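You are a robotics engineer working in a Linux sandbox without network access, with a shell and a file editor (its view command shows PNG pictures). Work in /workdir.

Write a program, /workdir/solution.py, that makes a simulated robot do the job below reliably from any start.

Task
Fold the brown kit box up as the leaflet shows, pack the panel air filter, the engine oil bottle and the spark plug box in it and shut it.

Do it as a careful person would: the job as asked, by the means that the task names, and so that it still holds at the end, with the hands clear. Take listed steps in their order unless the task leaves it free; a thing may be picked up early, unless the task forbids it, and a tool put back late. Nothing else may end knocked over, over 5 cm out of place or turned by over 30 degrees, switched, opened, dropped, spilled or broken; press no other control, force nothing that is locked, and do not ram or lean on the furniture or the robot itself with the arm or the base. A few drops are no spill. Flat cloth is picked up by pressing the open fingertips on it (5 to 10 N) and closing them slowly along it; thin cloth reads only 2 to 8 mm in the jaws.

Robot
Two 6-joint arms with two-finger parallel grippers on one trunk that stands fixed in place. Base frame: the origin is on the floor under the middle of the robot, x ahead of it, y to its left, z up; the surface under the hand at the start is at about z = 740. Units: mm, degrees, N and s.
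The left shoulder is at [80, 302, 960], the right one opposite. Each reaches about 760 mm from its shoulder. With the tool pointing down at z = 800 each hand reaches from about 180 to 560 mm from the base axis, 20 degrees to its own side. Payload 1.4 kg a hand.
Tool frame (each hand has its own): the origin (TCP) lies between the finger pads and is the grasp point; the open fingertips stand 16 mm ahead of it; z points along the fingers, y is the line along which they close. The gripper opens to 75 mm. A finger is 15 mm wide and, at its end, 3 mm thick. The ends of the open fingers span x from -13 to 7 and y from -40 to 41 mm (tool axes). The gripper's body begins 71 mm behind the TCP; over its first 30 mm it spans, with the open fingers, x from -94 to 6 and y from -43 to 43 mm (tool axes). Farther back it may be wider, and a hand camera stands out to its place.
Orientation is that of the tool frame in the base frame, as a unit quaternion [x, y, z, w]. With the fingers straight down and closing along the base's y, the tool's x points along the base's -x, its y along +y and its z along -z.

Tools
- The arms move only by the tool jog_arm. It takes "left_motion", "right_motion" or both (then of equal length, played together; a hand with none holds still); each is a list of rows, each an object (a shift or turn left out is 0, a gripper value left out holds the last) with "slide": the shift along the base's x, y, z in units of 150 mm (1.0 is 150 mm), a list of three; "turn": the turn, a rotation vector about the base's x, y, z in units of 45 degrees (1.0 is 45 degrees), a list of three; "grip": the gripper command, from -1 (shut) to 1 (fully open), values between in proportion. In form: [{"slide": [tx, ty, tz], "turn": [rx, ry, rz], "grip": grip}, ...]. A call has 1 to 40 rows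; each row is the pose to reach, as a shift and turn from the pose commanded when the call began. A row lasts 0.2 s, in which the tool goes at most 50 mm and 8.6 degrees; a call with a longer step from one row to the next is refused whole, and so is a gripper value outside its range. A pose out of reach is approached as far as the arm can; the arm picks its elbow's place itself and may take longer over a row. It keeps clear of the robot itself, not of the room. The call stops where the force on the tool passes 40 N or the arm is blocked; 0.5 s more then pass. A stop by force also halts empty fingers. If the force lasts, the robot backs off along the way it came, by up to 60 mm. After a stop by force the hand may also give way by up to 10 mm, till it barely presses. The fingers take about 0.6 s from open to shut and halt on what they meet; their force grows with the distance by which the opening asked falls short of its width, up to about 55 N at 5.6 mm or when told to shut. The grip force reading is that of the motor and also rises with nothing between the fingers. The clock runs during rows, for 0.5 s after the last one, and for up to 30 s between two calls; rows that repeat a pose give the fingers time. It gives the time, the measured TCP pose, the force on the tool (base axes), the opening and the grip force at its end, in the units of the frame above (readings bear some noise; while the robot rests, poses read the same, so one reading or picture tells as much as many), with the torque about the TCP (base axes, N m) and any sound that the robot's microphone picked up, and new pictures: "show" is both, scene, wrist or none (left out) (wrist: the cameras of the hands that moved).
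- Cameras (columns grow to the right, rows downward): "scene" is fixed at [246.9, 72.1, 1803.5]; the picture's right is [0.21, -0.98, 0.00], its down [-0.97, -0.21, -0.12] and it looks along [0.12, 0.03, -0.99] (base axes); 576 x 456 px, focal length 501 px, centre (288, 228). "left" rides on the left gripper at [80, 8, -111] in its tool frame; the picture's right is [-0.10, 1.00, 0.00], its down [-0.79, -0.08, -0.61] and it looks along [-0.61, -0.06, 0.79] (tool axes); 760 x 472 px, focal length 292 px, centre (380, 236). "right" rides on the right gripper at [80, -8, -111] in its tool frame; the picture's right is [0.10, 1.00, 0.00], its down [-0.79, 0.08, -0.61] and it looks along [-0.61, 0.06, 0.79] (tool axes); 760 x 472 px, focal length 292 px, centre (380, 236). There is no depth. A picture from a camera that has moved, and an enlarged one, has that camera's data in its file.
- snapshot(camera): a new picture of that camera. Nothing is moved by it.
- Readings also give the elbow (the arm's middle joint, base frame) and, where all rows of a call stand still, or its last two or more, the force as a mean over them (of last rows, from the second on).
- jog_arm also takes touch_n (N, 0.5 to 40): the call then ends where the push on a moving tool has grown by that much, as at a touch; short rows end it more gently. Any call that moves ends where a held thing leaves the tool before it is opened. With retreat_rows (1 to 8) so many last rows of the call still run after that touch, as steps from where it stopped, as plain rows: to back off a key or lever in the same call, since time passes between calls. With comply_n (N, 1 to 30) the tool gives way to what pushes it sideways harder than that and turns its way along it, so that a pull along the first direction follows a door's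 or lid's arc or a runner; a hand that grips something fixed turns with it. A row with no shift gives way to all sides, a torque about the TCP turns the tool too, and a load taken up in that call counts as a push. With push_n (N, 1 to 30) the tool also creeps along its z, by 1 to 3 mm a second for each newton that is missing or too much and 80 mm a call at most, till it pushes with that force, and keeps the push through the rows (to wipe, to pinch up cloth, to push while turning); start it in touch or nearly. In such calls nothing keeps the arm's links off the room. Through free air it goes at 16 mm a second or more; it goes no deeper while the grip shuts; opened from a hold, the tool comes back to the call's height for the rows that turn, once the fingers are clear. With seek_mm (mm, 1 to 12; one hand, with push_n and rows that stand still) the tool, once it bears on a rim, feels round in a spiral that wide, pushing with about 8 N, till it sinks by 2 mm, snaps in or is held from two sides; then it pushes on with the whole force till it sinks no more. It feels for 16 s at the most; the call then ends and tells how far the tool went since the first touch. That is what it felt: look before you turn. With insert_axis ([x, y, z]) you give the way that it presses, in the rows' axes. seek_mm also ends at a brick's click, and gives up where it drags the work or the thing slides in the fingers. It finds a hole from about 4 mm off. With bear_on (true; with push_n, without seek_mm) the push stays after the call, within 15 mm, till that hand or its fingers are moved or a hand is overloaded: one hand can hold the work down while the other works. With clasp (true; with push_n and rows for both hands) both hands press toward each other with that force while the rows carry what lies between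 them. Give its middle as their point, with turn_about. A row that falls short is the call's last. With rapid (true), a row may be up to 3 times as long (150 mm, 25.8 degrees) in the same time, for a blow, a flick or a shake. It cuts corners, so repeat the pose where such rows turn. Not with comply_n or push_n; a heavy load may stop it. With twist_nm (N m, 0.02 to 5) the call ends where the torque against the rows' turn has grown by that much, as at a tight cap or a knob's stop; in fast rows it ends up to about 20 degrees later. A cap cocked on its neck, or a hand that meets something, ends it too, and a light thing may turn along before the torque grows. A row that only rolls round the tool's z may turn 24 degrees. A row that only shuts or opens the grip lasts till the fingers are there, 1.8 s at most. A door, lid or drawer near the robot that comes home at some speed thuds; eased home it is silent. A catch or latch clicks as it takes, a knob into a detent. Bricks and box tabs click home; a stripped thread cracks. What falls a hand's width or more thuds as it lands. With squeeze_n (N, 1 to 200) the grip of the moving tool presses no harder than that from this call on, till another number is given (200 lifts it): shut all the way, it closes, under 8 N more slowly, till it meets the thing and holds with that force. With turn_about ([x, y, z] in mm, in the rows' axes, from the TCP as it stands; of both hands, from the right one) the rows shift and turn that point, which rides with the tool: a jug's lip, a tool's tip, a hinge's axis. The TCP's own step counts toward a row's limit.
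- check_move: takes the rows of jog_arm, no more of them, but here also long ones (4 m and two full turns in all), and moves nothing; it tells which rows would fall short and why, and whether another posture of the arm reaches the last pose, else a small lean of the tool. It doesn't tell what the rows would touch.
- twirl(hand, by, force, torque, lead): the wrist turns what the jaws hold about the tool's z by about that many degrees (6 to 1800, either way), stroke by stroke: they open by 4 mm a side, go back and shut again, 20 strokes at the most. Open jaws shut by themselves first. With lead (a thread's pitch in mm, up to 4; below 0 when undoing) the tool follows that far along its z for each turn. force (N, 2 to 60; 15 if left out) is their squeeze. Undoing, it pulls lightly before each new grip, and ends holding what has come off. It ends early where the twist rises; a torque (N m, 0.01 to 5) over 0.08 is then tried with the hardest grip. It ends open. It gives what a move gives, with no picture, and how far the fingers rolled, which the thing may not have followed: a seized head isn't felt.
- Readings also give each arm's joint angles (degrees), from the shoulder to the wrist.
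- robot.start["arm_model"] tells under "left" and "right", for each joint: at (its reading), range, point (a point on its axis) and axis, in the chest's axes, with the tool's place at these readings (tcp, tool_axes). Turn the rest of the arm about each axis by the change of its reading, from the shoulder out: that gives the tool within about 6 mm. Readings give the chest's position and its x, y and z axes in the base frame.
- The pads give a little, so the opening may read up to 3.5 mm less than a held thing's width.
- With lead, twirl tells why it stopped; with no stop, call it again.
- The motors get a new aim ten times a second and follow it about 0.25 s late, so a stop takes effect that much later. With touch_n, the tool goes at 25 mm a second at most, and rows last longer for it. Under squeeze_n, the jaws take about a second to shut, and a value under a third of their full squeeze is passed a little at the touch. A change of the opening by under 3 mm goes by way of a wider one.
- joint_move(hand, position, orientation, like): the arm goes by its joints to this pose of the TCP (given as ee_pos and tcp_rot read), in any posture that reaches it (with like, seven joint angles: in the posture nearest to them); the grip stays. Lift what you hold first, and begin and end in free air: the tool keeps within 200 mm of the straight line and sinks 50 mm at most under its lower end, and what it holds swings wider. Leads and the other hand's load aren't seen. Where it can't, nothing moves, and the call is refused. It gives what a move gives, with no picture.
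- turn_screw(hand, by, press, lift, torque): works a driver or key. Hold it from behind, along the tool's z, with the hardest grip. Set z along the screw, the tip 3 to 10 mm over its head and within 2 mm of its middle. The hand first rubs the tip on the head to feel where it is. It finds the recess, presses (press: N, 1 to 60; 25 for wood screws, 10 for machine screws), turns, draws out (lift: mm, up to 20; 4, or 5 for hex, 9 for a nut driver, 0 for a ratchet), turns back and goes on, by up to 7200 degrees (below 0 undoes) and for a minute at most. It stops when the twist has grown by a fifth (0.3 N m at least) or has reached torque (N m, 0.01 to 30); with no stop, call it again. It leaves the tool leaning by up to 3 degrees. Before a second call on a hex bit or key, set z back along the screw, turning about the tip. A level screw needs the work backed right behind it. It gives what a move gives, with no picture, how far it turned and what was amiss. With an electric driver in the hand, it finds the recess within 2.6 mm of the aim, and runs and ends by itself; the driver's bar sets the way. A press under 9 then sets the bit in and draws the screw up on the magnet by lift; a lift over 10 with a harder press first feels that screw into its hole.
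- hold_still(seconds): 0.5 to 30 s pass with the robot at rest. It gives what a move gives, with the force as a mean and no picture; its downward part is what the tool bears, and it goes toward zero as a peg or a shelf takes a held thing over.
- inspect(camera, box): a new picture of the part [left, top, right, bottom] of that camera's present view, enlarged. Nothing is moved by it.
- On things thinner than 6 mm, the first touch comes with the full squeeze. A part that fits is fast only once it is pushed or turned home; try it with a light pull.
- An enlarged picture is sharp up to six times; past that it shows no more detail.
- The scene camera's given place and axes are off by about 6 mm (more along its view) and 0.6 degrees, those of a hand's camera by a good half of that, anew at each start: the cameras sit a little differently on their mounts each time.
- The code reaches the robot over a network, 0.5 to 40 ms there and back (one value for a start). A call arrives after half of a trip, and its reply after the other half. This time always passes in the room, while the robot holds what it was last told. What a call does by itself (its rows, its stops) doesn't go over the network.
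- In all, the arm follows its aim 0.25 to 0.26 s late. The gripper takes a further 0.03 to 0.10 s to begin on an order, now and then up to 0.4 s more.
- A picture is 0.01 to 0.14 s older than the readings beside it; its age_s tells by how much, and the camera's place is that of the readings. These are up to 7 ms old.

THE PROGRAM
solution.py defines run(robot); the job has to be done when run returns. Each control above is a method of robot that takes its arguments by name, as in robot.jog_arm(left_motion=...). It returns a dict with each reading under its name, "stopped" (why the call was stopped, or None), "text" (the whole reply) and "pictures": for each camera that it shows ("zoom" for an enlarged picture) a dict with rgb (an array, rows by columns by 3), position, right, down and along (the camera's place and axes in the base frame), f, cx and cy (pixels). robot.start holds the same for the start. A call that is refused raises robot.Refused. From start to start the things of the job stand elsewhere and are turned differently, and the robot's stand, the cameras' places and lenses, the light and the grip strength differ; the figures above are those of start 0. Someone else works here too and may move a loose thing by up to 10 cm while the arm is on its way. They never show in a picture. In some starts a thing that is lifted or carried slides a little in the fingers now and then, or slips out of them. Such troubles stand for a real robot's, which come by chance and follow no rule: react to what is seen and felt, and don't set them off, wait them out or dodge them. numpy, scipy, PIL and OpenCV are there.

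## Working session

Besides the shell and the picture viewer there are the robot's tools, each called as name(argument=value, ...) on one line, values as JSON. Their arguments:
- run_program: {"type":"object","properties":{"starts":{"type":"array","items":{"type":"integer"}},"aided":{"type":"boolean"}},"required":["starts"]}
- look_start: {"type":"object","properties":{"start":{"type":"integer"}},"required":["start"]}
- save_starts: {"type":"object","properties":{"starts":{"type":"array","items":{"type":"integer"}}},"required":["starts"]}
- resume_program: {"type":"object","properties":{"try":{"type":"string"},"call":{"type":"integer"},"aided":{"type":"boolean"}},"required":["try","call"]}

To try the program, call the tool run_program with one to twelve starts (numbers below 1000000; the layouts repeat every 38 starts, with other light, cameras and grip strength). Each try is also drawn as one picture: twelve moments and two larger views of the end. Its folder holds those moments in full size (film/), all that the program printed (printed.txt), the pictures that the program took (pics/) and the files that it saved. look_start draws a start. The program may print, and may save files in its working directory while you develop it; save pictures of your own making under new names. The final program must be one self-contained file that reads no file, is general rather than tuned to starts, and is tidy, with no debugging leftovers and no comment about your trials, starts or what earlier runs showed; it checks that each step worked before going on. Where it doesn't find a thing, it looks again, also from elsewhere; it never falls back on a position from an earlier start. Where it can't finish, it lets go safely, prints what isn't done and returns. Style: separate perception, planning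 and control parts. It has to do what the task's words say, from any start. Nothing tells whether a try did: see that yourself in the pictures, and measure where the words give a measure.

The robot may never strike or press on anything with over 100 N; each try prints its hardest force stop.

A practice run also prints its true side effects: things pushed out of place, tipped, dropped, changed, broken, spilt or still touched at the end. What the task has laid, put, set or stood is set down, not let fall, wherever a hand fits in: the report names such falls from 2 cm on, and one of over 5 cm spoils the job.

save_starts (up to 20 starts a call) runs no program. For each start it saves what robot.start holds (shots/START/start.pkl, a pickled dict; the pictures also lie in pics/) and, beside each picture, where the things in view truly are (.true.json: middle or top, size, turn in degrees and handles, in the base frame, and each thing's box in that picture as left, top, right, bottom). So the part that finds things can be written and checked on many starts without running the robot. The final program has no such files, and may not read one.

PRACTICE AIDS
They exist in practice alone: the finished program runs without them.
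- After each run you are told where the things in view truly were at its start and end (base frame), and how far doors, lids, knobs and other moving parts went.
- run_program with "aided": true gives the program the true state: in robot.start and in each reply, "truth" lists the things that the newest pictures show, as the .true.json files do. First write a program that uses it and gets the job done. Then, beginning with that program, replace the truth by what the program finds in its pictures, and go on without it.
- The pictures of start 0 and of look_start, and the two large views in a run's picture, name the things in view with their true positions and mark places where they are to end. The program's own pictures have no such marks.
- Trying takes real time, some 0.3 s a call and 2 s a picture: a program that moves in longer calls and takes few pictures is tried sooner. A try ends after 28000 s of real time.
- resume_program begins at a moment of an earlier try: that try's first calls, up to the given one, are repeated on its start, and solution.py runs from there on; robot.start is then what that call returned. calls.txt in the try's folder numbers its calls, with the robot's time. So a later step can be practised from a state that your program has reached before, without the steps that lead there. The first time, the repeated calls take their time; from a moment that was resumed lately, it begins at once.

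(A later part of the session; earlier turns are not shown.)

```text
truly, parts that move: brown kit box right front ear turns from 90 (shut) to 0 (open) degrees: -0 at the start, -16.9 to 172 on the way, 101.4 at the end; brown kit box right inner wall turns from 90 (shut) to 0 (open) degrees: 0 at the start, 0 to 0.8 on the way, 0.8 at the end; brown kit box right wall top turns from 90 (shut) to 0 (open) degrees: 0 at the start, 0 to 1 on the way, 1 at the end; brown kit box right outer wall turns from 90 (shut) to 0 (open) degrees: -0 at the start, -0 to 2.7 on the way, 0.6 at the end; brown kit box right lid wing turns from 90 (shut) to 0 (open) degrees: 0 at the start, 0 to 0 on the way, 0 at the end; brown kit box right back ear turns from 90 (shut) to 0 (open) degrees: 0 at the start, -6.8 to 169.6 on the way, 98.9 at the end; brown kit box front wall turns from 90 (shut) to 0 (open) degrees: 0 at the start, 0 to 142.3 on the way, 84.5 at the end; brown kit box lid turns from 90 (shut) to 0 (open) degrees: -0 at the start, -27.3 to 56.1 on the way, -2.1 at the end

start 24: the program ran to its end; ended at 448 s after 328 calls; force stops 1, the hardest at 49 N; side effects: none; picture: runs/099_start24/film.png
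truly, at the start (base frame, mm): brown kit box middle [434.0, 23.0, 741.0], turned 121.0 degrees; panel air filter middle [576.0, 286.0, 750.0], turned 122.0 degrees; brown kit box inside top [430.0, 21.0, 743.0], turned 121.0 degrees; engine oil bottle middle [384.0, -390.0, 752.0], turned 139.0 degrees; spark plug box middle [524.0, 413.0, 752.0], turned -174.0 degrees; brown kit box lid middle [284.0, -67.0, 741.0], turned to -0.0 degrees (shut 90.0, open 0.0); brown kit box tuck flap middle [213.0, -109.0, 741.0], turned to -0.0 degrees (shut 90.0, open 0.0); brown kit box right lid wing middle [230.0, 21.0, 741.0], turned to 0.0 degrees (shut 90.0, open 0.0); brown kit box back wall middle [358.0, -23.0, 741.0], turned to -0.0 degrees (shut 90.0, open 0.0); brown kit box left lid wing middle [336.0, -156.0, 741.0], turned to 0.0 degrees (shut 90.0, open 0.0); brown kit box right back ear middle [300.0, 78.0, 741.0], turned to 0.0 degrees (shut 90.0, open 0.0); brown kit box left back ear middle [419.0, -121.0, 741.0], turned to 0.0 degrees (shut 90.0, open 0.0); brown kit box right outer wall middle [371.0, 128.0, 741.0], turned to -0.0 degrees (shut 90.0, open 0.0); brown kit box left outer wall middle [497.0, -82.0, 741.0], turned to -0.0 degrees (shut 90.0, open 0.0); brown kit box right wall top middle [354.0, 156.0, 741.0], turned to 0.0 degrees (shut 90.0, open 0.0); brown kit box left wall top middle [513.0, -110.0, 741.0], turned to 0.0 degrees (shut 90.0, open 0.0)
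truly, at the end (base frame, mm): brown kit box middle [414.0, -3.0, 741.0], turned -89.0 degrees; panel air filter middle [576.0, 286.0, 750.0], turned 122.0 degrees; brown kit box inside top [418.0, -3.0, 743.0], turned -89.0 degrees; engine oil bottle middle [567.0, -334.0, 752.0], turned 179.0 degrees; spark plug box middle [478.0, 454.0, 752.0], turned -170.0 degrees; brown kit box right inner wall middle [417.0, -190.0, 744.0], turned to 0.6 degrees (shut 90.0, open 0.0); brown kit box right wall top middle [416.0, -158.0, 742.0], turned to 0.8 degrees (shut 90.0, open 0.0); brown kit box right lid wing middle [481.0, -105.0, 858.0], turned to 0.0 degrees (shut 90.0, open 0.0); brown kit box left lid wing middle [478.0, 101.0, 858.0], turned to 0.0 degrees (shut 90.0, open 0.0); brown kit box left wall top middle [412.0, 87.0, 800.0], turned to 90.2 degrees (shut 90.0, open 0.0); brown kit box right front ear middle [379.0, -88.0, 771.0], turned to 101.4 degrees (shut 90.0, open 0.0); brown kit box right outer wall middle [416.0, -126.0, 742.0], turned to 0.7 degrees (shut 90.0, open 0.0); brown kit box left outer wall middle [412.0, 90.0, 771.0], turned to 89.5 degrees (shut 90.0, open 0.0); brown kit box left inner wall middle [412.0, 83.0, 771.0], turned to 89.1 degrees (shut 90.0, open 0.0); brown kit box right back ear middle [450.0, -89.0, 771.0], turned to 97.7 degrees (shut 90.0, open 0.0); brown kit box tuck flap middle [486.0, -2.0, 939.0], turned to -1.0 degrees (shut 90.0, open 0.0)
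truly, parts that move: brown kit box lid turns from 90 (shut) to 0 (open) degrees: -0 at the start, -26.6 to 52.9 on the way, -1 at the end; brown kit box tuck flap turns from 90 (shut) to 0 (open) degrees: -0 at the start, -1.2 to 6.3 on the way, -1 at the end; brown kit box right lid wing turns from 90 (shut) to 0 (open) degrees: 0 at the start, 0 to 0 on the way, 0 at the end; brown kit box back wall turns from 90 (shut) to 0 (open) degrees: -0 at the start, -0 to 139.4 on the way, 87 at the end; brown kit box left lid wing turns from 90 (shut) to 0 (open) degrees: 0 at the start, 0 to 0 on the way, 0 at the end; brown kit box right back ear turns from 90 (shut) to 0 (open) degrees: 0 at the start, -7.4 to 170.8 on the way, 97.7 at the end; brown kit box left back ear turns from 90 (shut) to 0 (open) degrees: 0 at the start, -3.3 to 171.8 on the way, 89.5 at the end; brown kit box right outer wall turns from 90 (shut) to 0 (open) degrees: -0 at the start, -0 to 2.4 on the way, 0.7 at the end

start 27: the program ran to its end; ended at 511 s after 370 calls; force stops 1, the hardest at 41 N; side effects: none; picture: runs/099_start27/film.png
truly, at the start (base frame, mm): brown kit box middle [361.0, -11.0, 741.0], turned 42.0 degrees; panel air filter middle [426.0, 366.0, 750.0], turned 75.0 degrees; brown kit box inside top [359.0, -8.0, 743.0], turned 42.0 degrees; engine oil bottle middle [282.0, -325.0, 752.0], turned -146.0 degrees; spark plug box middle [270.0, 320.0, 752.0], turned 28.0 degrees; brown kit box left outer wall middle [270.0, -92.0, 741.0], turned to -0.0 degrees (shut 90.0, open 0.0); brown kit box right lid wing middle [322.0, 189.0, 741.0], turned to 0.0 degrees (shut 90.0, open 0.0); brown kit box left front ear middle [332.0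, -153.0, 741.0], turned to -0.0 degrees (shut 90.0, open 0.0); brown kit box left wall top middle [245.0, -114.0, 741.0], turned to 0.0 degrees (shut 90.0, open 0.0); brown kit box left inner wall middle [221.0, -135.0, 741.0], turned to 0.0 degrees (shut 90.0, open 0.0); brown kit box front wall middle [419.0, -77.0, 741.0], turned to 0.0 degrees (shut 90.0, open 0.0); brown kit box left back ear middle [217.0, -23.0, 741.0], turned to 0.0 degrees (shut 90.0, open 0.0); brown kit box right back ear middle [391.0, 131.0, 741.0], turned to 0.0 degrees (shut 90.0, open 0.0); brown kit box lid middle [246.0, 119.0, 741.0], turned to -0.0 degrees (shut 90.0, open 0.0); brown kit box tuck flap middle [191.0, 181.0, 741.0], turned to -0.0 degrees (shut 90.0, open 0.0); brown kit box back wall middle [303.0, 55.0, 741.0], turned to -0.0 degrees (shut 90.0, open 0.0)
truly, at the end (base frame, mm): brown kit box middle [427.0, -5.0, 741.0], turned -89.0 degrees; panel air filter middle [581.0, 259.0, 750.0], turned -3.0 degrees; brown kit box inside top [431.0, -5.0, 743.0], turned -89.0 degrees; engine oil bottle middle [422.0, -531.0, 752.0], turned 163.0 degrees; spark plug box middle [429.0, 455.0, 752.0], turned 12.0 degrees; brown kit box right inner wall middle [429.0, -192.0, 743.0], turned to 0.7 degrees (shut 90.0, open 0.0); brown kit box right wall top middle [429.0, -160.0, 742.0], turned to 0.9 degrees (shut 90.0, open 0.0); brown kit box left lid wing middle [491.0, 99.0, 858.0], turned to 0.0 degrees (shut 90.0, open 0.0); brown kit box left wall top middle [426.0, 85.0, 800.0], turned to 89.7 degrees (shut 90.0, open 0.0); brown kit box right lid wing middle [493.0, -108.0, 858.0], turned to 0.0 degrees (shut 90.0, open 0.0); brown kit box right front ear middle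 [392.0, -90.0, 771.0], turned to 101.4 degrees (shut 90.0, open 0.0); brown kit box left outer wall middle [426.0, 88.0, 771.0], turned to 89.5 degrees (shut 90.0, open 0.0); brown kit box right outer wall middle [429.0, -128.0, 742.0], turned to 0.7 degrees (shut 90.0, open 0.0); brown kit box left inner wall middle [426.0, 81.0, 771.0], turned to 89.6 degrees (shut 90.0, open 0.0); brown kit box right back ear middle [462.0, -91.0, 770.0], turned to 98.2 degrees (shut 90.0, open 0.0)
truly, parts that move: brown kit box left outer wall turns from 90 (shut) to 0 (open) degrees: -0 at the start, -0 to 90.8 on the way, 89.5 at the end; brown kit box right lid wing turns from 90 (shut) to 0 (open) degrees: 0 at the start, 0 to 0.1 on the way, 0 at the end; brown kit box left front ear turns from 90 (shut) to 0 (open) degrees: -0 at the start, -18 to 172 on the way, 89.6 at the end; brown kit box left wall top turns from 90 (shut) to 0 (open) degrees: 0 at the start, 0 to 97.9 on the way, 89.7 at the end; brown kit box left inner wall turns from 90 (shut) to 0 (open) degrees: 0 at the start, 0 to 110.9 on the way, 89.6 at the end; brown kit box front wall turns from 90 (shut) to 0 (open) degrees: 0 at the start, 0 to 142.8 on the way, 84.6 at the end; brown kit box left back ear turns from 90 (shut) to 0 (open) degrees: 0 at the start, -4 to 171.3 on the way, 89.5 at the end; brown kit box right back ear turns from 90 (shut) to 0 (open) degrees: 0 at the start, -6.1 to 171.6 on the way, 98.2 at the end

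start 7: the program ran to its end; ended at 471 s after 344 calls; force stops 0; side effects: none; picture: runs/099_start7/film.png
truly, at the start (base frame, mm): brown kit box middle [501.0, -46.0, 741.0], turned 132.0 degrees; panel air filter middle [500.0, 211.0, 750.0], turned -121.0 degrees; brown kit box inside top [498.0, -49.0, 743.0], turned 132.0 degrees; engine oil bottle middle [520.0, -410.0, 752.0], turned 129.0 degrees; spark plug box middle [371.0, 252.0, 752.0], turned -92.0 degrees; brown kit box right lid wing middle [302.0, -88.0, 741.0], turned to 0.0 degrees (shut 90.0, open 0.0); brown kit box lid middle [372.0, -163.0, 741.0], turned to -0.0 degrees (shut 90.0, open 0.0); brown kit box right inner wall middle [376.0, 92.0, 741.0], turned to 0.0 degrees (shut 90.0, open 0.0); brown kit box tuck flap middle [311.0, -219.0, 741.0], turned to -0.0 degrees (shut 90.0, open 0.0); brown kit box right wall top middle [397.0, 69.0, 741.0], turned to 0.0 degrees (shut 90.0, open 0.0); brown kit box right back ear middle [359.0, -18.0, 741.0], turned to 0.0 degrees (shut 90.0, open 0.0); brown kit box back wall middle [436.0, -105.0, 741.0], turned to -0.0 degrees (shut 90.0, open 0.0); brown kit box right outer wall middle [419.0, 45.0, 741.0], turned to -0.0 degrees (shut 90.0, open 0.0); brown kit box right front ear middle [487.0, 98.0, 741.0], turned to -0.0 degrees (shut 90.0, open 0.0); brown kit box left lid wing middle [441.0, -241.0, 741.0], turned to 0.0 degrees (shut 90.0, open 0.0); brown kit box left back ear middle [515.0, -190.0, 741.0], turned to 0.0 degrees (shut 90.0, open 0.0)
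truly, at the end (base frame, mm): brown kit box middle [431.0, 3.0, 741.0], turned -89.0 degrees; panel air filter middle [583.0, 268.0, 750.0], turned 178.0 degrees; brown kit box inside top [435.0, 4.0, 743.0], turned -89.0 degrees; engine oil bottle middle [501.0, -525.0, 752.0], turned 167.0 degrees; spark plug box middle [415.0, 458.0, 752.0], turned -168.0 degrees; brown kit box right inner wall middle [435.0, -183.0, 743.0], turned to 0.5 degrees (shut 90.0, open 0.0); brown kit box right wall top middle [435.0, -151.0, 742.0], turned to 0.7 degrees (shut 90.0, open 0.0); brown kit box left lid wing middle [496.0, 108.0, 858.0], turned to 0.1 degrees (shut 90.0, open 0.0); brown kit box left wall top middle [429.0, 94.0, 800.0], turned to 85.9 degrees (shut 90.0, open 0.0); brown kit box right lid wing middle [500.0, -98.0, 858.0], turned to 0.0 degrees (shut 90.0, open 0.0); brown kit box right front ear middle [397.0, -82.0, 772.0], turned to 101.2 degrees (shut 90.0, open 0.0); brown kit box left outer wall middle [429.0, 97.0, 771.0], turned to 89.5 degrees (shut 90.0, open 0.0); brown kit box right outer wall middle [434.0, -119.0, 742.0], turned to 0.6 degrees (shut 90.0, open 0.0); brown kit box left inner wall middle [429.0, 90.0, 771.0], turned to 93.4 degrees (shut 90.0, open 0.0); brown kit box right back ear middle [468.0, -82.0, 771.0], turned to 97.8 degrees (shut 90.0, open 0.0)
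truly, parts that move: brown kit box right lid wing turns from 90 (shut) to 0 (open) degrees: 0 at the start, 0 to 0.1 on the way, 0 at the end; brown kit box lid turns from 90 (shut) to 0 (open) degrees: -0 at the start, -25.7 to 50.8 on the way, -1.1 at the end; brown kit box right inner wall turns from 90 (shut) to 0 (open) degrees: 0 at the start, 0 to 0.5 on the way, 0.5 at the end; brown kit box tuck flap turns from 90 (shut) to 0 (open) degrees: -0 at the start, -1.1 to 5 on the way, -0.9 at the end; brown kit box right wall top turns from 90 (shut) to 0 (open) degrees: 0 at the start, 0 to 0.7 on the way, 0.7 at the end; brown kit box right back ear turns from 90 (shut) to 0 (open) degrees: 0 at the start, -5.8 to 171.3 on the way, 97.8 at the end; brown kit box back wall turns from 90 (shut) to 0 (open) degrees: -0 at the start, -0 to 138.2 on the way, 86.6 at the end; brown kit box right outer wall turns from 90 (shut) to 0 (open) degrees: -0 at the start, -0 to 2.2 on the way, 0.6 at the end

start 6: the program ran to its end; ended at 474 s after 339 calls; force stops 1, the hardest at 51 N; side effects: none; picture: runs/099_start6/film.png
truly, at the start (base frame, mm): brown kit box middle [499.0, -140.0, 741.0], turned 5.0 degrees; panel air filter middle [565.0, 255.0, 750.0], turned -141.0 degrees; brown kit box inside top [499.0, -137.0, 743.0], turned 5.0 degrees; engine oil bottle middle [361.0, -422.0, 752.0], turned -137.0 degrees; spark plug box middle [465.0, 367.0, 752.0], turned 167.0 degrees; brown kit box left lid wing middle [381.0, 26.0, 741.0], turned to 0.0 degrees (shut 90.0, open 0.0); brown kit box left inner wall middle [313.0, -156.0, 741.0], turned to -0.0 degrees (shut 90.0, open 0.0); brown kit box left wall top middle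 [345.0, -154.0, 741.0], turned to -0.0 degrees (shut 90.0, open 0.0); brown kit box left outer wall middle [377.0, -151.0, 741.0], turned to -0.0 degrees (shut 90.0, open 0.0); brown kit box tuck flap middle [477.0, 116.0, 741.0], turned to -0.0 degrees (shut 90.0, open 0.0); brown kit box left back ear middle [376.0, -64.0, 741.0], turned to 0.0 degrees (shut 90.0, open 0.0); brown kit box left front ear middle [391.0, -237.0, 741.0], turned to -0.0 degrees (shut 90.0, open 0.0); brown kit box lid middle [484.0, 33.0, 741.0], turned to -0.0 degrees (shut 90.0, open 0.0); brown kit box back wall middle [491.0, -53.0, 741.0], turned to -0.0 degrees (shut 90.0, open 0.0); brown kit box front wall middle [506.0, -228.0, 741.0], turned to 0.0 degrees (shut 90.0, open 0.0); brown kit box right lid wing middle [587.0, 43.0, 741.0], turned to 0.0 degrees (shut 90.0, open 0.0)
truly, at the end (base frame, mm): brown kit box middle [428.0, 1.0, 741.0], turned -91.0 degrees; panel air filter middle [565.0, 255.0, 750.0], turned -141.0 degrees; brown kit box inside top [432.0, 1.0, 743.0], turned -91.0 degrees; engine oil bottle middle [379.0, -534.0, 752.0], turned 161.0 degrees; spark plug box middle [413.0, 451.0, 752.0], turned -168.0 degrees; brown kit box right inner wall middle [426.0, -186.0, 743.0], turned to 0.7 degrees (shut 90.0, open 0.0); brown kit box right wall top middle [426.0, -154.0, 742.0], turned to 0.9 degrees (shut 90.0, open 0.0); brown kit box left wall top middle [429.0, 91.0, 800.0], turned to 80.6 degrees (shut 90.0, open 0.0); brown kit box left lid wing middle [494.0, 103.0, 858.0], turned to 0.3 degrees (shut 90.0, open 0.0); brown kit box right lid wing middle [491.0, -104.0, 858.0], turned to 0.2 degrees (shut 90.0, open 0.0); brown kit box right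 front ear middle [390.0, -83.0, 772.0], turned to 101.6 degrees (shut 90.0, open 0.0); brown kit box left outer wall middle [429.0, 94.0, 771.0], turned to 89.6 degrees (shut 90.0, open 0.0); brown kit box right outer wall middle [426.0, -122.0, 742.0], turned to 0.6 degrees (shut 90.0, open 0.0); brown kit box left inner wall middle [429.0, 87.0, 772.0], turned to 98.6 degrees (shut 90.0, open 0.0); brown kit box right back ear middle [461.0, -87.0, 770.0], turned to 96.3 degrees (shut 90.0, open 0.0)
truly, parts that move: brown kit box left lid wing turns from 90 (shut) to 0 (open) degrees: 0 at the start, 0 to 0.3 on the way, 0.3 at the end; brown kit box left inner wall turns from 90 (shut) to 0 (open) degrees: -0 at the start, -0 to 112.4 on the way, 98.6 at the end; brown kit box left wall top turns from 90 (shut) to 0 (open) degrees: -0 at the start, -0 to 80.6 on the way, 80.6 at the end; brown kit box left outer wall turns from 90 (shut) to 0 (open) degrees: -0 at the start, -0 to 90.7 on the way, 89.6 at the end; brown kit box tuck flap turns from 90 (shut) to 0 (open) degrees: -0 at the start, -1.1 to 6.3 on the way, -0.9 at the end; brown kit box left back ear turns from 90 (shut) to 0 (open) degrees: 0 at the start, -2.3 to 165.5 on the way, 89.5 at the end; brown kit box left front ear turns from 90 (shut) to 0 (open) degrees: -0 at the start, -7.9 to 172 on the way, 89.5 at the end; brown kit box lid turns from 90 (shut) to 0 (open) degrees: -0 at the start, -26.4 to 53.5 on the way, -1.3 at the end

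start 28: the program ran to its end; ended at 428 s after 302 calls; force stops 1, the hardest at 41 N; side effects: none; picture: runs/099_start28/film.png
truly, at the start (base frame, mm): brown kit box middle [467.0, 11.0, 741.0], turned 131.0 degrees; panel air filter middle [673.0, 252.0, 750.0], turned -147.0 degrees; brown kit box inside top [464.0, 9.0, 743.0], turned 131.0 degrees; engine oil bottle middle [499.0, -359.0, 752.0], turned 148.0 degrees; spark plug box middle [403.0, 401.0, 752.0], turned -110.0 degrees; brown kit box right inner wall middle [344.0, 152.0, 741.0], turned to 0.0 degrees (shut 90.0, open 0.0); brown kit box right wall top middle [365.0, 128.0, 741.0], turned to 0.0 degrees (shut 90.0, open 0.0); brown kit box right outer wall middle [386.0, 104.0, 741.0], turned to -0.0 degrees (shut 90.0, open 0.0); brown kit box right back ear middle [325.0, 41.0, 741.0], turned to 0.0 degrees (shut 90.0, open 0.0); brown kit box right front ear middle [456.0, 156.0, 741.0], turned to -0.0 degrees (shut 90.0, open 0.0); brown kit box right lid wing middle [267.0, -27.0, 741.0], turned to 0.0 degrees (shut 90.0, open 0.0); brown kit box back wall middle [401.0, -47.0, 741.0], turned to -0.0 degrees (shut 90.0, open 0.0); brown kit box front wall middle [533.0, 69.0, 741.0], turned to 0.0 degrees (shut 90.0, open 0.0); brown kit box tuck flap middle [274.0, -158.0, 741.0], turned to -0.0 degrees (shut 90.0, open 0.0); brown kit box lid middle [336.0, -104.0, 741.0], turned to -0.0 degrees (shut 90.0, open 0.0); brown kit box left lid wing middle [403.0, -182.0, 741.0], turned to 0.0 degrees (shut 90.0, open 0.0)
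truly, at the end (base frame, mm): brown kit box middle [418.0, -5.0, 741.0], turned -90.0 degrees; panel air filter middle [673.0, 252.0, 750.0], turned -147.0 degrees; brown kit box inside top [422.0, -5.0, 743.0], turned -90.0 degrees; engine oil bottle middle [566.0, -338.0, 752.0], turned 178.0 degrees; spark plug box middle [407.0, 451.0, 752.0], turned -169.0 degrees; brown kit box right inner wall middle [418.0, -191.0, 743.0], turned to 0.6 degrees (shut 90.0, open 0.0); brown kit box right wall top middle [418.0, -159.0, 742.0], turned to 0.9 degrees (shut 90.0, open 0.0); brown kit box right lid wing middle [483.0, -108.0, 858.0], turned to 0.0 degrees (shut 90.0, open 0.0); brown kit box left wall top middle [419.0, 86.0, 800.0], turned to 85.0 degrees (shut 90.0, open 0.0); brown kit box left lid wing middle [484.0, 99.0, 858.0], turned to 0.0 degrees (shut 90.0, open 0.0); brown kit box right front ear middle [382.0, -89.0, 772.0], turned to 101.4 degrees (shut 90.0, open 0.0); brown kit box right outer wall middle [418.0, -127.0, 742.0], turned to 0.6 degrees (shut 90.0, open 0.0); brown kit box left outer wall middle [419.0, 89.0, 771.0], turned to 89.5 degrees (shut 90.0, open 0.0); brown kit box left inner wall middle [419.0, 82.0, 772.0], turned to 94.3 degrees (shut 90.0, open 0.0); brown kit box right back ear middle [452.0, -91.0, 770.0], turned to 97.6 degrees (shut 90.0, open 0.0); brown kit box tuck flap middle [490.0, -5.0, 939.0], turned to -0.9 degrees (shut 90.0, open 0.0)
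truly, parts that move: brown kit box right inner wall turns from 90 (shut) to 0 (open) degrees: 0 at the start, 0 to 0.6 on the way, 0.6 at the end; brown kit box right wall top turns from 90 (shut) to 0 (open) degrees: 0 at the start, 0 to 0.9 on the way, 0.9 at the end; brown kit box right outer wall turns from 90 (shut) to 0 (open) degrees: -0 at the start, -1.1 to 2.4 on the way, 0.6 at the end; brown kit box right back ear turns from 90 (shut) to 0 (open) degrees: 0 at the start, -5.5 to 170.2 on the way, 97.6 at the end; brown kit box right front ear turns from 90 (shut) to 0 (open) degrees: -0 at the start, -12.7 to 172 on the way, 101.4 at the end; brown kit box right lid wing turns from 90 (shut) to 0 (open) degrees: 0 at the start, 0 to 0 on the way, 0 at the end; brown kit box back wall turns from 90 (shut) to 0 (open) degrees: -0 at the start, -0 to 138.1 on the way, 88.4 at the end; brown kit box front wall turns from 90 (shut) to 0 (open) degrees: 0 at the start, 0 to 140.8 on the way, 84 at the end

start 29: the program ran to its end; ended at 507 s after 368 calls; force stops 0; side effects: none; picture: runs/099_start29/film.png
truly, at the start (base frame, mm): brown kit box middle [475.0, -73.0, 741.0], turned 50.0 degrees; panel air filter middle [337.0, 267.0, 750.0], turned -117.0 degrees; brown kit box inside top [472.0, -70.0, 743.0], turned 50.0 degrees; engine oil bottle middle [259.0, -371.0, 752.0], turned -69.0 degrees; spark plug box middle [505.0, 257.0, 752.0], turned 142.0 degrees; brown kit box left back ear middle [334.0, -105.0, 741.0], turned to 0.0 degrees (shut 90.0, open 0.0); brown kit box tuck flap middle [279.0, 94.0, 741.0], turned to -0.0 degrees (shut 90.0, open 0.0); brown kit box lid middle [342.0, 40.0, 741.0],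 turned to -0.0 degrees (shut 90.0, open 0.0); brown kit box left lid wing middle [275.0, -38.0, 741.0], turned to 0.0 degrees (shut 90.0, open 0.0); brown kit box left wall top middle [375.0, -191.0, 741.0], turned to 0.0 degrees (shut 90.0, open 0.0); brown kit box right lid wing middle [408.0, 120.0, 741.0], turned to 0.0 degrees (shut 90.0, open 0.0); brown kit box left outer wall middle [396.0, -166.0, 741.0], turned to -0.0 degrees (shut 90.0, open 0.0); brown kit box left inner wall middle [355.0, -215.0, 741.0], turned to 0.0 degrees (shut 90.0, open 0.0); brown kit box back wall middle [408.0, -16.0, 741.0], turned to -0.0 degrees (shut 90.0, open 0.0); brown kit box right back ear middle [484.0, 72.0, 741.0], turned to 0.0 degrees (shut 90.0, open 0.0); brown kit box left front ear middle [467.0, -217.0, 741.0], turned to -0.0 degrees (shut 90.0, open 0.0)
truly, at the end (base frame, mm): brown kit box middle [419.0, -1.0, 741.0], turned -88.0 degrees; panel air filter middle [573.0, 336.0, 750.0], turned -179.0 degrees; brown kit box inside top [423.0, -1.0, 743.0], turned -88.0 degrees; engine oil bottle middle [350.0, -545.0, 752.0], turned -20.0 degrees; spark plug box middle [553.0, 444.0, 752.0], turned -172.0 degrees; brown kit box right inner wall middle [424.0, -187.0, 743.0], turned to 0.6 degrees (shut 90.0, open 0.0); brown kit box left lid wing middle [481.0, 104.0, 858.0], turned to 0.0 degrees (shut 90.0, open 0.0); brown kit box right wall top middle [423.0, -156.0, 742.0], turned to 0.8 degrees (shut 90.0, open 0.0); brown kit box left wall top middle [416.0, 89.0, 800.0], turned to 85.9 degrees (shut 90.0, open 0.0); brown kit box left front ear middle [380.0, 88.0, 772.0], turned to 89.5 degrees (shut 90.0, open 0.0); brown kit box right lid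 wing middle [487.0, -102.0, 858.0], turned to 0.0 degrees (shut 90.0, open 0.0); brown kit box right front ear middle [385.0, -87.0, 772.0], turned to 101.5 degrees (shut 90.0, open 0.0); brown kit box left outer wall middle [416.0, 93.0, 771.0], turned to 89.5 degrees (shut 90.0, open 0.0); brown kit box right outer wall middle [422.0, -123.0, 742.0], turned to 0.6 degrees (shut 90.0, open 0.0); brown kit box left inner wall middle [416.0, 86.0, 771.0], turned to 93.4 degrees (shut 90.0, open 0.0); brown kit box left back ear middle [450.0, 90.0, 770.0], turned to 89.5 degrees (shut 90.0, open 0.0)
truly, parts that move: brown kit box left back ear turns from 90 (shut) to 0 (open) degrees: 0 at the start, -3.1 to 170.7 on the way, 89.5 at the end; brown kit box tuck flap turns from 90 (shut) to 0 (open) degrees: -0 at the start, -1.2 to 6.4 on the way, -1 at the end; brown kit box lid turns from 90 (shut) to 0 (open) degrees: -0 at the start, -26.3 to 52.2 on the way, -2.6 at the end; brown kit box left lid wing turns from 90 (shut) to 0 (open) degrees: 0 at the start, 0 to 0 on the way, 0 at the end; brown kit box left wall top turns from 90 (shut) to 0 (open) degrees: 0 at the start, 0 to 92.1 on the way, 85.9 at the end; brown kit box right lid wing turns from 90 (shut) to 0 (open) degrees: 0 at the start, 0 to 0 on the way, 0 at the end; brown kit box left outer wall turns from 90 (shut) to 0 (open) degrees: -0 at the start, -0 to 90.7 on the way, 89.5 at the end; brown kit box left inner wall turns from 90 (shut) to 0 (open) degrees: 0 at the start, 0 to 107.8 on the way, 93.4 at the end

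start 30: the program ran to its end; ended at 496 s after 365 calls; force stops 1, the hardest at 40 N; side effects: none; picture: runs/099_start30/film.png
truly, at the start (base frame, mm): brown kit box middle [407.0, -93.0, 741.0], turned -50.0 degrees; panel air filter middle [305.0, 193.0, 750.0], turned 75.0 degrees; brown kit box inside top [410.0, -90.0, 743.0], turned -50.0 degrees; engine oil bottle middle [309.0, -330.0, 752.0], turned 83.0 degrees; spark plug box middle [447.0, 293.0, 752.0], turned -134.0 degrees; brown kit box front wall middle [340.0, -149.0, 741.0], turned to 0.0 degrees (shut 90.0, open 0.0); brown kit box left inner wall middle [288.0, 51.0, 741.0], turned to 0.0 degrees (shut 90.0, open 0.0); brown kit box left wall top middle [308.0, 27.0, 741.0], turned to 0.0 degrees (shut 90.0, open 0.0); brown kit box left front ear middle [266.0, -59.0, 741.0], turned to -0.0 degrees (shut 90.0, open 0.0); brown kit box left outer wall middle [329.0, 2.0, 741.0], turned to -0.0 degrees (shut 90.0, open 0.0); brown kit box left back ear middle [400.0, 52.0, 741.0], turned to 0.0 degrees (shut 90.0, open 0.0); brown kit box right front ear middle [414.0, -237.0, 741.0], turned to -0.0 degrees (shut 90.0, open 0.0); brown kit box left lid wing middle [477.0, 99.0, 741.0], turned to 0.0 degrees (shut 90.0, open 0.0); brown kit box right outer wall middle [485.0, -187.0, 741.0], turned to -0.0 degrees (shut 90.0, open 0.0); brown kit box back wall middle [475.0, -36.0, 741.0], turned to -0.0 degrees (shut 90.0, open 0.0); brown kit box right wall top middle [506.0, -212.0, 741.0], turned to 0.0 degrees (shut 90.0, open 0.0)
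truly, at the end (base frame, mm): brown kit box middle [424.0, -1.0, 741.0], turned -89.0 degrees; panel air filter middle [408.0, 456.0, 750.0], turned -169.0 degrees; brown kit box inside top [428.0, -1.0, 743.0], turned -89.0 degrees; engine oil bottle middle [572.0, -372.0, 752.0], turned -4.0 degrees; spark plug box middle [576.0, 264.0, 752.0], turned 178.0 degrees; brown kit box right inner wall middle [427.0, -188.0, 743.0], turned to 0.8 degrees (shut 90.0, open 0.0); brown kit box right wall top middle [427.0, -156.0, 742.0], turned to 1.0 degrees (shut 90.0, open 0.0); brown kit box left lid wing middle [487.0, 104.0, 858.0], turned to 0.0 degrees (shut 90.0, open 0.0); brown kit box left wall top middle [422.0, 89.0, 800.0], turned to 85.8 degrees (shut 90.0, open 0.0); brown kit box right lid wing middle [491.0, -103.0, 858.0], turned to 0.0 degrees (shut 90.0, open 0.0); brown kit box right front ear middle [389.0, -86.0, 772.0], turned to 101.4 degrees (shut 90.0, open 0.0); brown kit box right outer wall middle [426.0, -123.0, 742.0], turned to 0.6 degrees (shut 90.0, open 0.0); brown kit box left inner wall middle [422.0, 85.0, 771.0], turned to 93.5 degrees (shut 90.0, open 0.0); brown kit box right back ear middle [459.0, -86.0, 770.0], turned to 98.6 degrees (shut 90.0, open 0.0)
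truly, parts that move: brown kit box front wall turns from 90 (shut) to 0 (open) degrees: 0 at the start, 0 to 141.3 on the way, 84.1 at the end; brown kit box left inner wall turns from 90 (shut) to 0 (open) degrees: 0 at the start, 0 to 108.1 on the way, 93.5 at the end; brown kit box left wall top turns from 90 (shut) to 0 (open) degrees: 0 at the start, -0.3 to 90.8 on the way, 85.8 at the end; brown kit box left front ear turns from 90 (shut) to 0 (open) degrees: -0 at the start, -13.7 to 172 on the way, 89.5 at the end; brown kit box left outer wall turns from 90 (shut) to 0 (open) degrees: -0 at the start, -0 to 90.7 on the way, 89.5 at the end; brown kit box left back ear turns from 90 (shut) to 0 (open) degrees: 0 at the start, -3.9 to 169.9 on the way, 89.5 at the end; brown kit box right front ear turns from 90 (shut) to 0 (open) degrees: -0 at the start, -13.7 to 172 on the way, 101.4 at the end; brown kit box left lid wing turns from 90 (shut) to 0 (open) degrees: 0 at the start, 0 to 0 on the way, 0 at the end

start 33: the program ran to its end; ended at 440 s after 310 calls; force stops 0; side effects: none; picture: runs/099_start33/film.png
truly, at the start (base frame, mm): brown kit box middle [459.0, -99.0, 741.0], turned 49.0 degrees; panel air filter middle [490.0, 309.0, 750.0], turned 64.0 degrees; brown kit box inside top [456.0, -96.0, 743.0], turned 49.0 degrees; engine oil bottle middle [573.0, -353.0, 752.0], turned 87.0 degrees; spark plug box middle [631.0, 279.0, 752.0], turned 126.0 degrees; brown kit box left outer wall middle [378.0, -191.0, 741.0], turned to -0.0 degrees (shut 90.0, open 0.0); brown kit box left wall top middle [356.0, -215.0, 741.0], turned to 0.0 degrees (shut 90.0, open 0.0); brown kit box left back ear middle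 [317.0, -128.0, 741.0], turned to 0.0 degrees (shut 90.0, open 0.0); brown kit box left inner wall middle [335.0, -239.0, 741.0], turned to 0.0 degrees (shut 90.0, open 0.0); brown kit box left front ear middle [447.0, -243.0, 741.0], turned to -0.0 degrees (shut 90.0, open 0.0); brown kit box back wall middle [393.0, -40.0, 741.0], turned to -0.0 degrees (shut 90.0, open 0.0); brown kit box left lid wing middle [259.0, -60.0, 741.0], turned to 0.0 degrees (shut 90.0, open 0.0); brown kit box front wall middle [525.0, -156.0, 741.0], turned to 0.0 degrees (shut 90.0, open 0.0); brown kit box lid middle [328.0, 17.0, 741.0], turned to -0.0 degrees (shut 90.0, open 0.0); brown kit box right back ear middle [470.0, 46.0, 741.0], turned to 0.0 degrees (shut 90.0, open 0.0); brown kit box right outer wall middle [540.0, -7.0, 741.0], turned to -0.0 degrees (shut 90.0, open 0.0)
truly, at the end (base frame, mm): brown kit box middle [428.0, -2.0, 741.0], turned -89.0 degrees; panel air filter middle [411.0, 453.0, 750.0], turned 12.0 degrees; brown kit box inside top [432.0, -2.0, 743.0], turned -89.0 degrees; engine oil bottle middle [573.0, -353.0, 752.0], turned 87.0 degrees; spark plug box middle [631.0, 279.0, 752.0], turned 126.0 degrees; brown kit box right inner wall middle [432.0, -189.0, 743.0], turned to 0.8 degrees (shut 90.0, open 0.0); brown kit box right wall top middle [431.0, -157.0, 742.0], turned to 1.0 degrees (shut 90.0, open 0.0); brown kit box left lid wing middle [491.0, 102.0, 858.0], turned to 0.1 degrees (shut 90.0, open 0.0); brown kit box left wall top middle [426.0, 88.0, 800.0], turned to 85.4 degrees (shut 90.0, open 0.0); brown kit box right lid wing middle [495.0, -104.0, 858.0], turned to 0.0 degrees (shut 90.0, open 0.0); brown kit box right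 front ear middle [394.0, -88.0, 772.0], turned to 101.3 degrees (shut 90.0, open 0.0); brown kit box right outer wall middle [431.0, -125.0, 742.0], turned to 0.6 degrees (shut 90.0, open 0.0); brown kit box left outer wall middle [426.0, 91.0, 771.0], turned to 89.5 degrees (shut 90.0, open 0.0); brown kit box left inner wall middle [426.0, 84.0, 772.0], turned to 93.8 degrees (shut 90.0, open 0.0); brown kit box right back ear middle [464.0, -88.0, 770.0], turned to 98.4 degrees (shut 90.0, open 0.0)
truly, parts that move: brown kit box left outer wall turns from 90 (shut) to 0 (open) degrees: -0 at the start, -0 to 90.7 on the way, 89.5 at the end; brown kit box left wall top turns from 90 (shut) to 0 (open) degrees: 0 at the start, 0 to 96.5 on the way, 85.4 at the end; brown kit box left back ear turns from 90 (shut) to 0 (open) degrees: 0 at the start, -1.4 to 168.1 on the way, 89.5 at the end; brown kit box left inner wall turns from 90 (shut) to 0 (open) degrees: 0 at the start, 0 to 110.8 on the way, 93.8 at the end; brown kit box left front ear turns from 90 (shut) to 0 (open) degrees: -0 at the start, -12.8 to 172 on the way, 89.5 at the end; brown kit box back wall turns from 90 (shut) to 0 (open) degrees: -0 at the start, -0.1 to 138.5 on the way, 87.8 at the end; brown kit box left lid wing turns from 90 (shut) to 0 (open) degrees: 0 at the start, 0 to 0.1 on the way, 0.1 at the end; brown kit box front wall turns from 90 (shut) to 0 (open) degrees: 0 at the start, 0 to 140.9 on the way, 84 at the end

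start 34: the program ran to its end; ended at 459 s after 334 calls; force stops 0; side effects: none; picture: runs/099_start34/film.png
truly, at the start (base frame, mm): brown kit box middle [484.0, 0.0, 741.0], turned 66.0 degrees; panel air filter middle [627.0, 360.0, 750.0], turned 10.0 degrees; brown kit box inside top [480.0, 1.0, 743.0], turned 66.0 degrees; engine oil bottle middle [409.0, -356.0, 752.0], turned -169.0 degrees; spark plug box middle [487.0, 278.0, 752.0], turned -60.0 degrees; brown kit box left back ear middle [358.0, -72.0, 741.0], turned to 0.0 degrees (shut 90.0, open 0.0); brown kit box left inner wall middle [409.0, -171.0, 741.0], turned to 0.0 degrees (shut 90.0, open 0.0); brown kit box left wall top middle [422.0, -142.0, 741.0], turned to 0.0 degrees (shut 90.0, open 0.0); brown kit box left lid wing middle [282.0, -24.0, 741.0], turned to 0.0 degrees (shut 90.0, open 0.0); brown kit box left outer wall middle [435.0, -113.0, 741.0], turned to -0.0 degrees (shut 90.0, open 0.0); brown kit box back wall middle [403.0, 35.0, 741.0], turned to -0.0 degrees (shut 90.0, open 0.0); brown kit box lid middle [324.0, 70.0, 741.0], turned to -0.0 degrees (shut 90.0, open 0.0); brown kit box left front ear middle [517.0, -142.0, 741.0], turned to -0.0 degrees (shut 90.0, open 0.0); brown kit box tuck flap middle [249.0, 103.0, 741.0], turned to -0.0 degrees (shut 90.0, open 0.0); brown kit box front wall middle [564.0, -36.0, 741.0], turned to 0.0 degrees (shut 90.0, open 0.0); brown kit box right lid wing middle [365.0, 165.0, 741.0], turned to 0.0 degrees (shut 90.0, open 0.0)
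truly, at the end (base frame, mm): brown kit box middle [430.0, 2.0, 741.0], turned -90.0 degrees; panel air filter middle [627.0, 360.0, 750.0], turned 10.0 degrees; brown kit box inside top [434.0, 2.0, 743.0], turned -90.0 degrees; engine oil bottle middle [581.0, -337.0, 752.0], turned 177.0 degrees; spark plug box middle [415.0, 456.0, 752.0], turned 12.0 degrees; brown kit box right inner wall middle [430.0, -185.0, 743.0], turned to 0.6 degrees (shut 90.0, open 0.0); brown kit box right wall top middle [430.0, -153.0, 742.0], turned to 0.9 degrees (shut 90.0, open 0.0); brown kit box left wall top middle [430.0, 92.0, 800.0], turned to 84.9 degrees (shut 90.0, open 0.0); brown kit box left front ear middle [394.0, 92.0, 772.0], turned to 89.5 degrees (shut 90.0, open 0.0); brown kit box left lid wing middle [495.0, 105.0, 858.0], turned to 0.2 degrees (shut 90.0, open 0.0); brown kit box right lid wing middle [495.0, -102.0, 858.0], turned to 0.1 degrees (shut 90.0, open 0.0); brown kit box right front ear middle [393.0, -83.0, 772.0], turned to 101.4 degrees (shut 90.0, open 0.0); brown kit box left outer wall middle [430.0, 95.0, 771.0], turned to 89.5 degrees (shut 90.0, open 0.0); brown kit box right outer wall middle [430.0, -121.0, 742.0], turned to 0.6 degrees (shut 90.0, open 0.0); brown kit box left inner wall middle [430.0, 88.0, 772.0], turned to 94.4 degrees (shut 90.0, open 0.0); brown kit box left back ear middle [464.0, 92.0, 770.0], turned to 89.5 degrees (shut 90.0, open 0.0)
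truly, parts that move: brown kit box left back ear turns from 90 (shut) to 0 (open) degrees: 0 at the start, -3.4 to 168.9 on the way, 89.5 at the end; brown kit box left inner wall turns from 90 (shut) to 0 (open) degrees: 0 at the start, 0 to 107.9 on the way, 94.4 at the end; brown kit box left wall top turns from 90 (shut) to 0 (open) degrees: 0 at the start, 0 to 90.6 on the way, 84.9 at the end; brown kit box left lid wing turns from 90 (shut) to 0 (open) degrees: 0 at the start, 0 to 0.2 on the way, 0.2 at the end; brown kit box left outer wall turns from 90 (shut) to 0 (open) degrees: -0 at the start, -0 to 90.7 on the way, 89.5 at the end; brown kit box back wall turns from 90 (shut) to 0 (open) degrees: -0 at the start, -0 to 137.9 on the way, 87.7 at the end; brown kit box lid turns from 90 (shut) to 0 (open) degrees: -0 at the start, -26.3 to 51.4 on the way, -1.2 at the end; brown kit box left front ear turns from 90 (shut) to 0 (open) degrees: -0 at the start, -11.7 to 172 on the way, 89.5 at the end
```

```bash
cd /workdir && tail -n 5 runs/099_start15/log.txt | cut -c1-250; for s in 15 20 21 24 27 7 6 28 29 30 33 34; do echo "$s: slides $(grep -c 's slide' runs/099_start$s/log.txt) $(grep -E 's roll the left' runs/099_start$s/log.txt | cut -d' ' -f1 | tr '\n' ' ') $(grep -E 'Trying|EXC|Not done' runs/099_start$s/log.txt | cut -c1-110| tr '\n' ';')"; done; sed -n 68,103p src/c_box.py; sed -n 95,172p src/e_fit.py
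```

```text
 change 0.13
 NOTE 319 heard click, click
 true (422.3,2.3,-90.0) F=84 B=88 LFe=90 LBe=90 Lo=90 Lt=87 Li=92 RFe=101 RBe=97 | err (0.5,-0.3,-0.1) q0.94
EXC work:1965 next_step:2098 save:2058 _plain:2046 _plain:2043 AttributeError("'str' object has no attribute 'name'")
end call 331 clock 453 real 1175
15: slides 2 291  EXC work:1965 next_step:2098 save:2058 _plain:2046 _plain:2043 AttributeError("'str' object has no attribute ';
20: slides 2 292  EXC work:1965 next_step:2098 save:2058 _plain:2046 _plain:2043 AttributeError("'str' object has no attribute ';
21: slides 1 246  EXC work:1965 next_step:2098 save:2058 _plain:2046 _plain:2043 AttributeError("'str' object has no attribute ';
24: slides 2 287  EXC work:1965 next_step:2098 save:2058 _plain:2046 _plain:2043 AttributeError("'str' object has no attribute ';
27: slides 3 329  EXC work:1965 next_step:2098 save:2058 _plain:2046 _plain:2043 AttributeError("'str' object has no attribute ';
7: slides 2 303  EXC work:1965 next_step:2098 save:2058 _plain:2046 _plain:2043 AttributeError("'str' object has no attribute ';
6: slides 2 285  EXC work:1965 next_step:2098 save:2058 _plain:2046 _plain:2043 AttributeError("'str' object has no attribute ';
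28: slides 1 261  EXC work:1965 next_step:2098 save:2058 _plain:2046 _plain:2043 AttributeError("'str' object has no attribute ';
29: slides 3 327  EXC work:1965 next_step:2098 save:2058 _plain:2046 _plain:2043 AttributeError("'str' object has no attribute ';
30: slides 3 324  EXC work:1965 next_step:2098 save:2058 _plain:2046 _plain:2043 AttributeError("'str' object has no attribute ';
33: slides 2 269  EXC work:1965 next_step:2098 save:2058 _plain:2046 _plain:2043 AttributeError("'str' object has no attribute ';
34: slides 2 293  EXC work:1965 next_step:2098 save:2058 _plain:2046 _plain:2043 AttributeError("'str' object has no attribute ';
def panel_corners(box, folds):
    return [apply(T, at_height(PANELS[name].outline)) for name, T in panel_poses(box, folds).items()]


def gape_of(folds):
    """The angle by which the lid stands open."""
    return 181 - folds["back"] - folds["lid"]


def side_stands(folds, side):
    return folds[side + " outer"] > 80


def square_side(side):
    return {f"{side} {name}": 90 for name in ("outer", "rim", "inner", "front ear", "back ear")}


def sprung_side(side):
    """The folds of a side wall that was rolled over and has sprung back."""
    return dict(zip(square_side(side), (52, 42, 72, 100, 100)))


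class Part(NamedTuple):
    """A thing to pack: its coloured body, the length of its cap, and its place to the left in the box."""
    name: str
    size: tuple
    rounding: float
    cap: float
    slot: float


PARTS = (Part("panel air filter", (72, 48, 20), 6, 0, 44),
         Part("engine oil bottle", (70, 44, 24), 10, 18, -46),
         Part("spark plug box", (85, 24, 24), 3, 0, -2))


                    for sign in (0.7, -0.7) for k in (-2, 0, 2)) / 3
        inside = sample(np.ones(self.picture.light.shape[:2], "f4")[6:, 6:], lines - 3) == 1
        contrast = np.linalg.norm(slope, axis=2) * inside / (1 + (steps / reach) ** 2)
        best = contrast.argmax(1)
        return owners, points, lines[range(len(best)), best], across, np.tanh((contrast.max(1) / 0.12) ** 2)


def cover(views, state):
    corners = panel_corners(*unpack(state))
    return sum(view.cover(corners) for view in views)


def edge_strengths(views, state):
    poses = stacked_poses(state)
    return np.concatenate([view.match(poses, 3)[-1] for view in views])


def likeness(views, state):
    return cover(views, state) + 8 * EDGE_STEP * (edge_strengths(views, state) - 0.45).sum()


def shift_to_cover(views, state):
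    """Slides and turns the box till it covers the card in the pictures best."""
    moves, best = np.eye(3, len(state)) * [[1], [1], [0.5]], cover(views, state)
    for step in (32, 16, 8, 4):
        while True:
            tried = max(((cover(views, each), each) for each in state + step * np.r_[moves, -moves]), key=lambda t: t[0])
            if tried[0] <= best:
                break
            best, state = tried
    return state


def fit_edges(views, state, reaches):
    """Draws the box's edges onto those in the pictures. Each picture may shift a little, the first one least."""
    loose = np.isin(CREASES, loose_creases(state))
    start = x = np.r_[state[:3], np.where(loose, state[3:], 90), np.zeros(2 * len(views))]
    spread = np.r_[20, 20, 10, np.where(loose, 5, 0.05), 0.05, 0.05, np.full(2 * len(views) - 2, 0.5)]

    def misfit(x):
        poses, shifts = stacked_poses(x[:len(state)]), x[len(state):].reshape(-1, 2)
        gaps = [((view.picture.project(place_on_panels(poses, owners, points)) + shift - pixels) * normals).sum(1)
                for view, shift, (owners, points, pixels, normals, _) in zip(views, shifts, matches)]
        gaps = np.concatenate(gaps)
        return np.r_[weights * gaps / np.hypot(1, gaps / (0.3 * reach)), (x - start) / spread]

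    for reach in reaches:
        matches = [view.match(stacked_poses(x[:len(state)]), reach) for view in views]
        weights = np.concatenate([match[-1] for match in matches])
        x = least_squares(misfit, x, x_scale=spread, max_nfev=8).x
    return x[:len(state)]


def scan_crease(views, state, name):
    """Tries one crease at all angles; it is changed only where that fits clearly better."""
    at_crease = np.arange(len(state)) == 3 + CREASES.index(name)
    best = max((np.where(at_crease, angle, state) for angle in range(0, 121, 6)), key=lambda each: likeness(views, each))
    return best if likeness(views, best) > likeness(views, state) + 200 else state


def fit_box(pictures, table, box, folds, expected):
    """The box's pose, its folds and the share of its edges that is seen.

    The expected folds may have come about wholly, by half or not at all.
    """
    views, fits = [BoxView(picture, table, box) for picture in pictures], []
    for share in (1, 0.5, 0) if expected else (1,):
        angles = [folds[name] + share * (expected.get(name, folds[name]) - folds[name]) for name in CREASES]
        places = [shift_to_cover(views, np.r_[box[:2, 3], yaw_of(box) + turn, angles]) for turn in (0, 45, -45, 90, -90)]
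        state = max(places, key=lambda each: cover(views, each) - 30 * abs(each[2] - yaw_of(box)))
        state = fit_edges(views, state, (14, 8, 5))
        for name in filter(loose_creases(state).__contains__, expected):
            state = scan_crease(views, state, name)
        fits.append(fit_edges(views, state, (8, 5, 4)))
    state = max(fits, key=lambda each: likeness(views, each))
    return *unpack(state), edge_strengths(views, state).mean()
```

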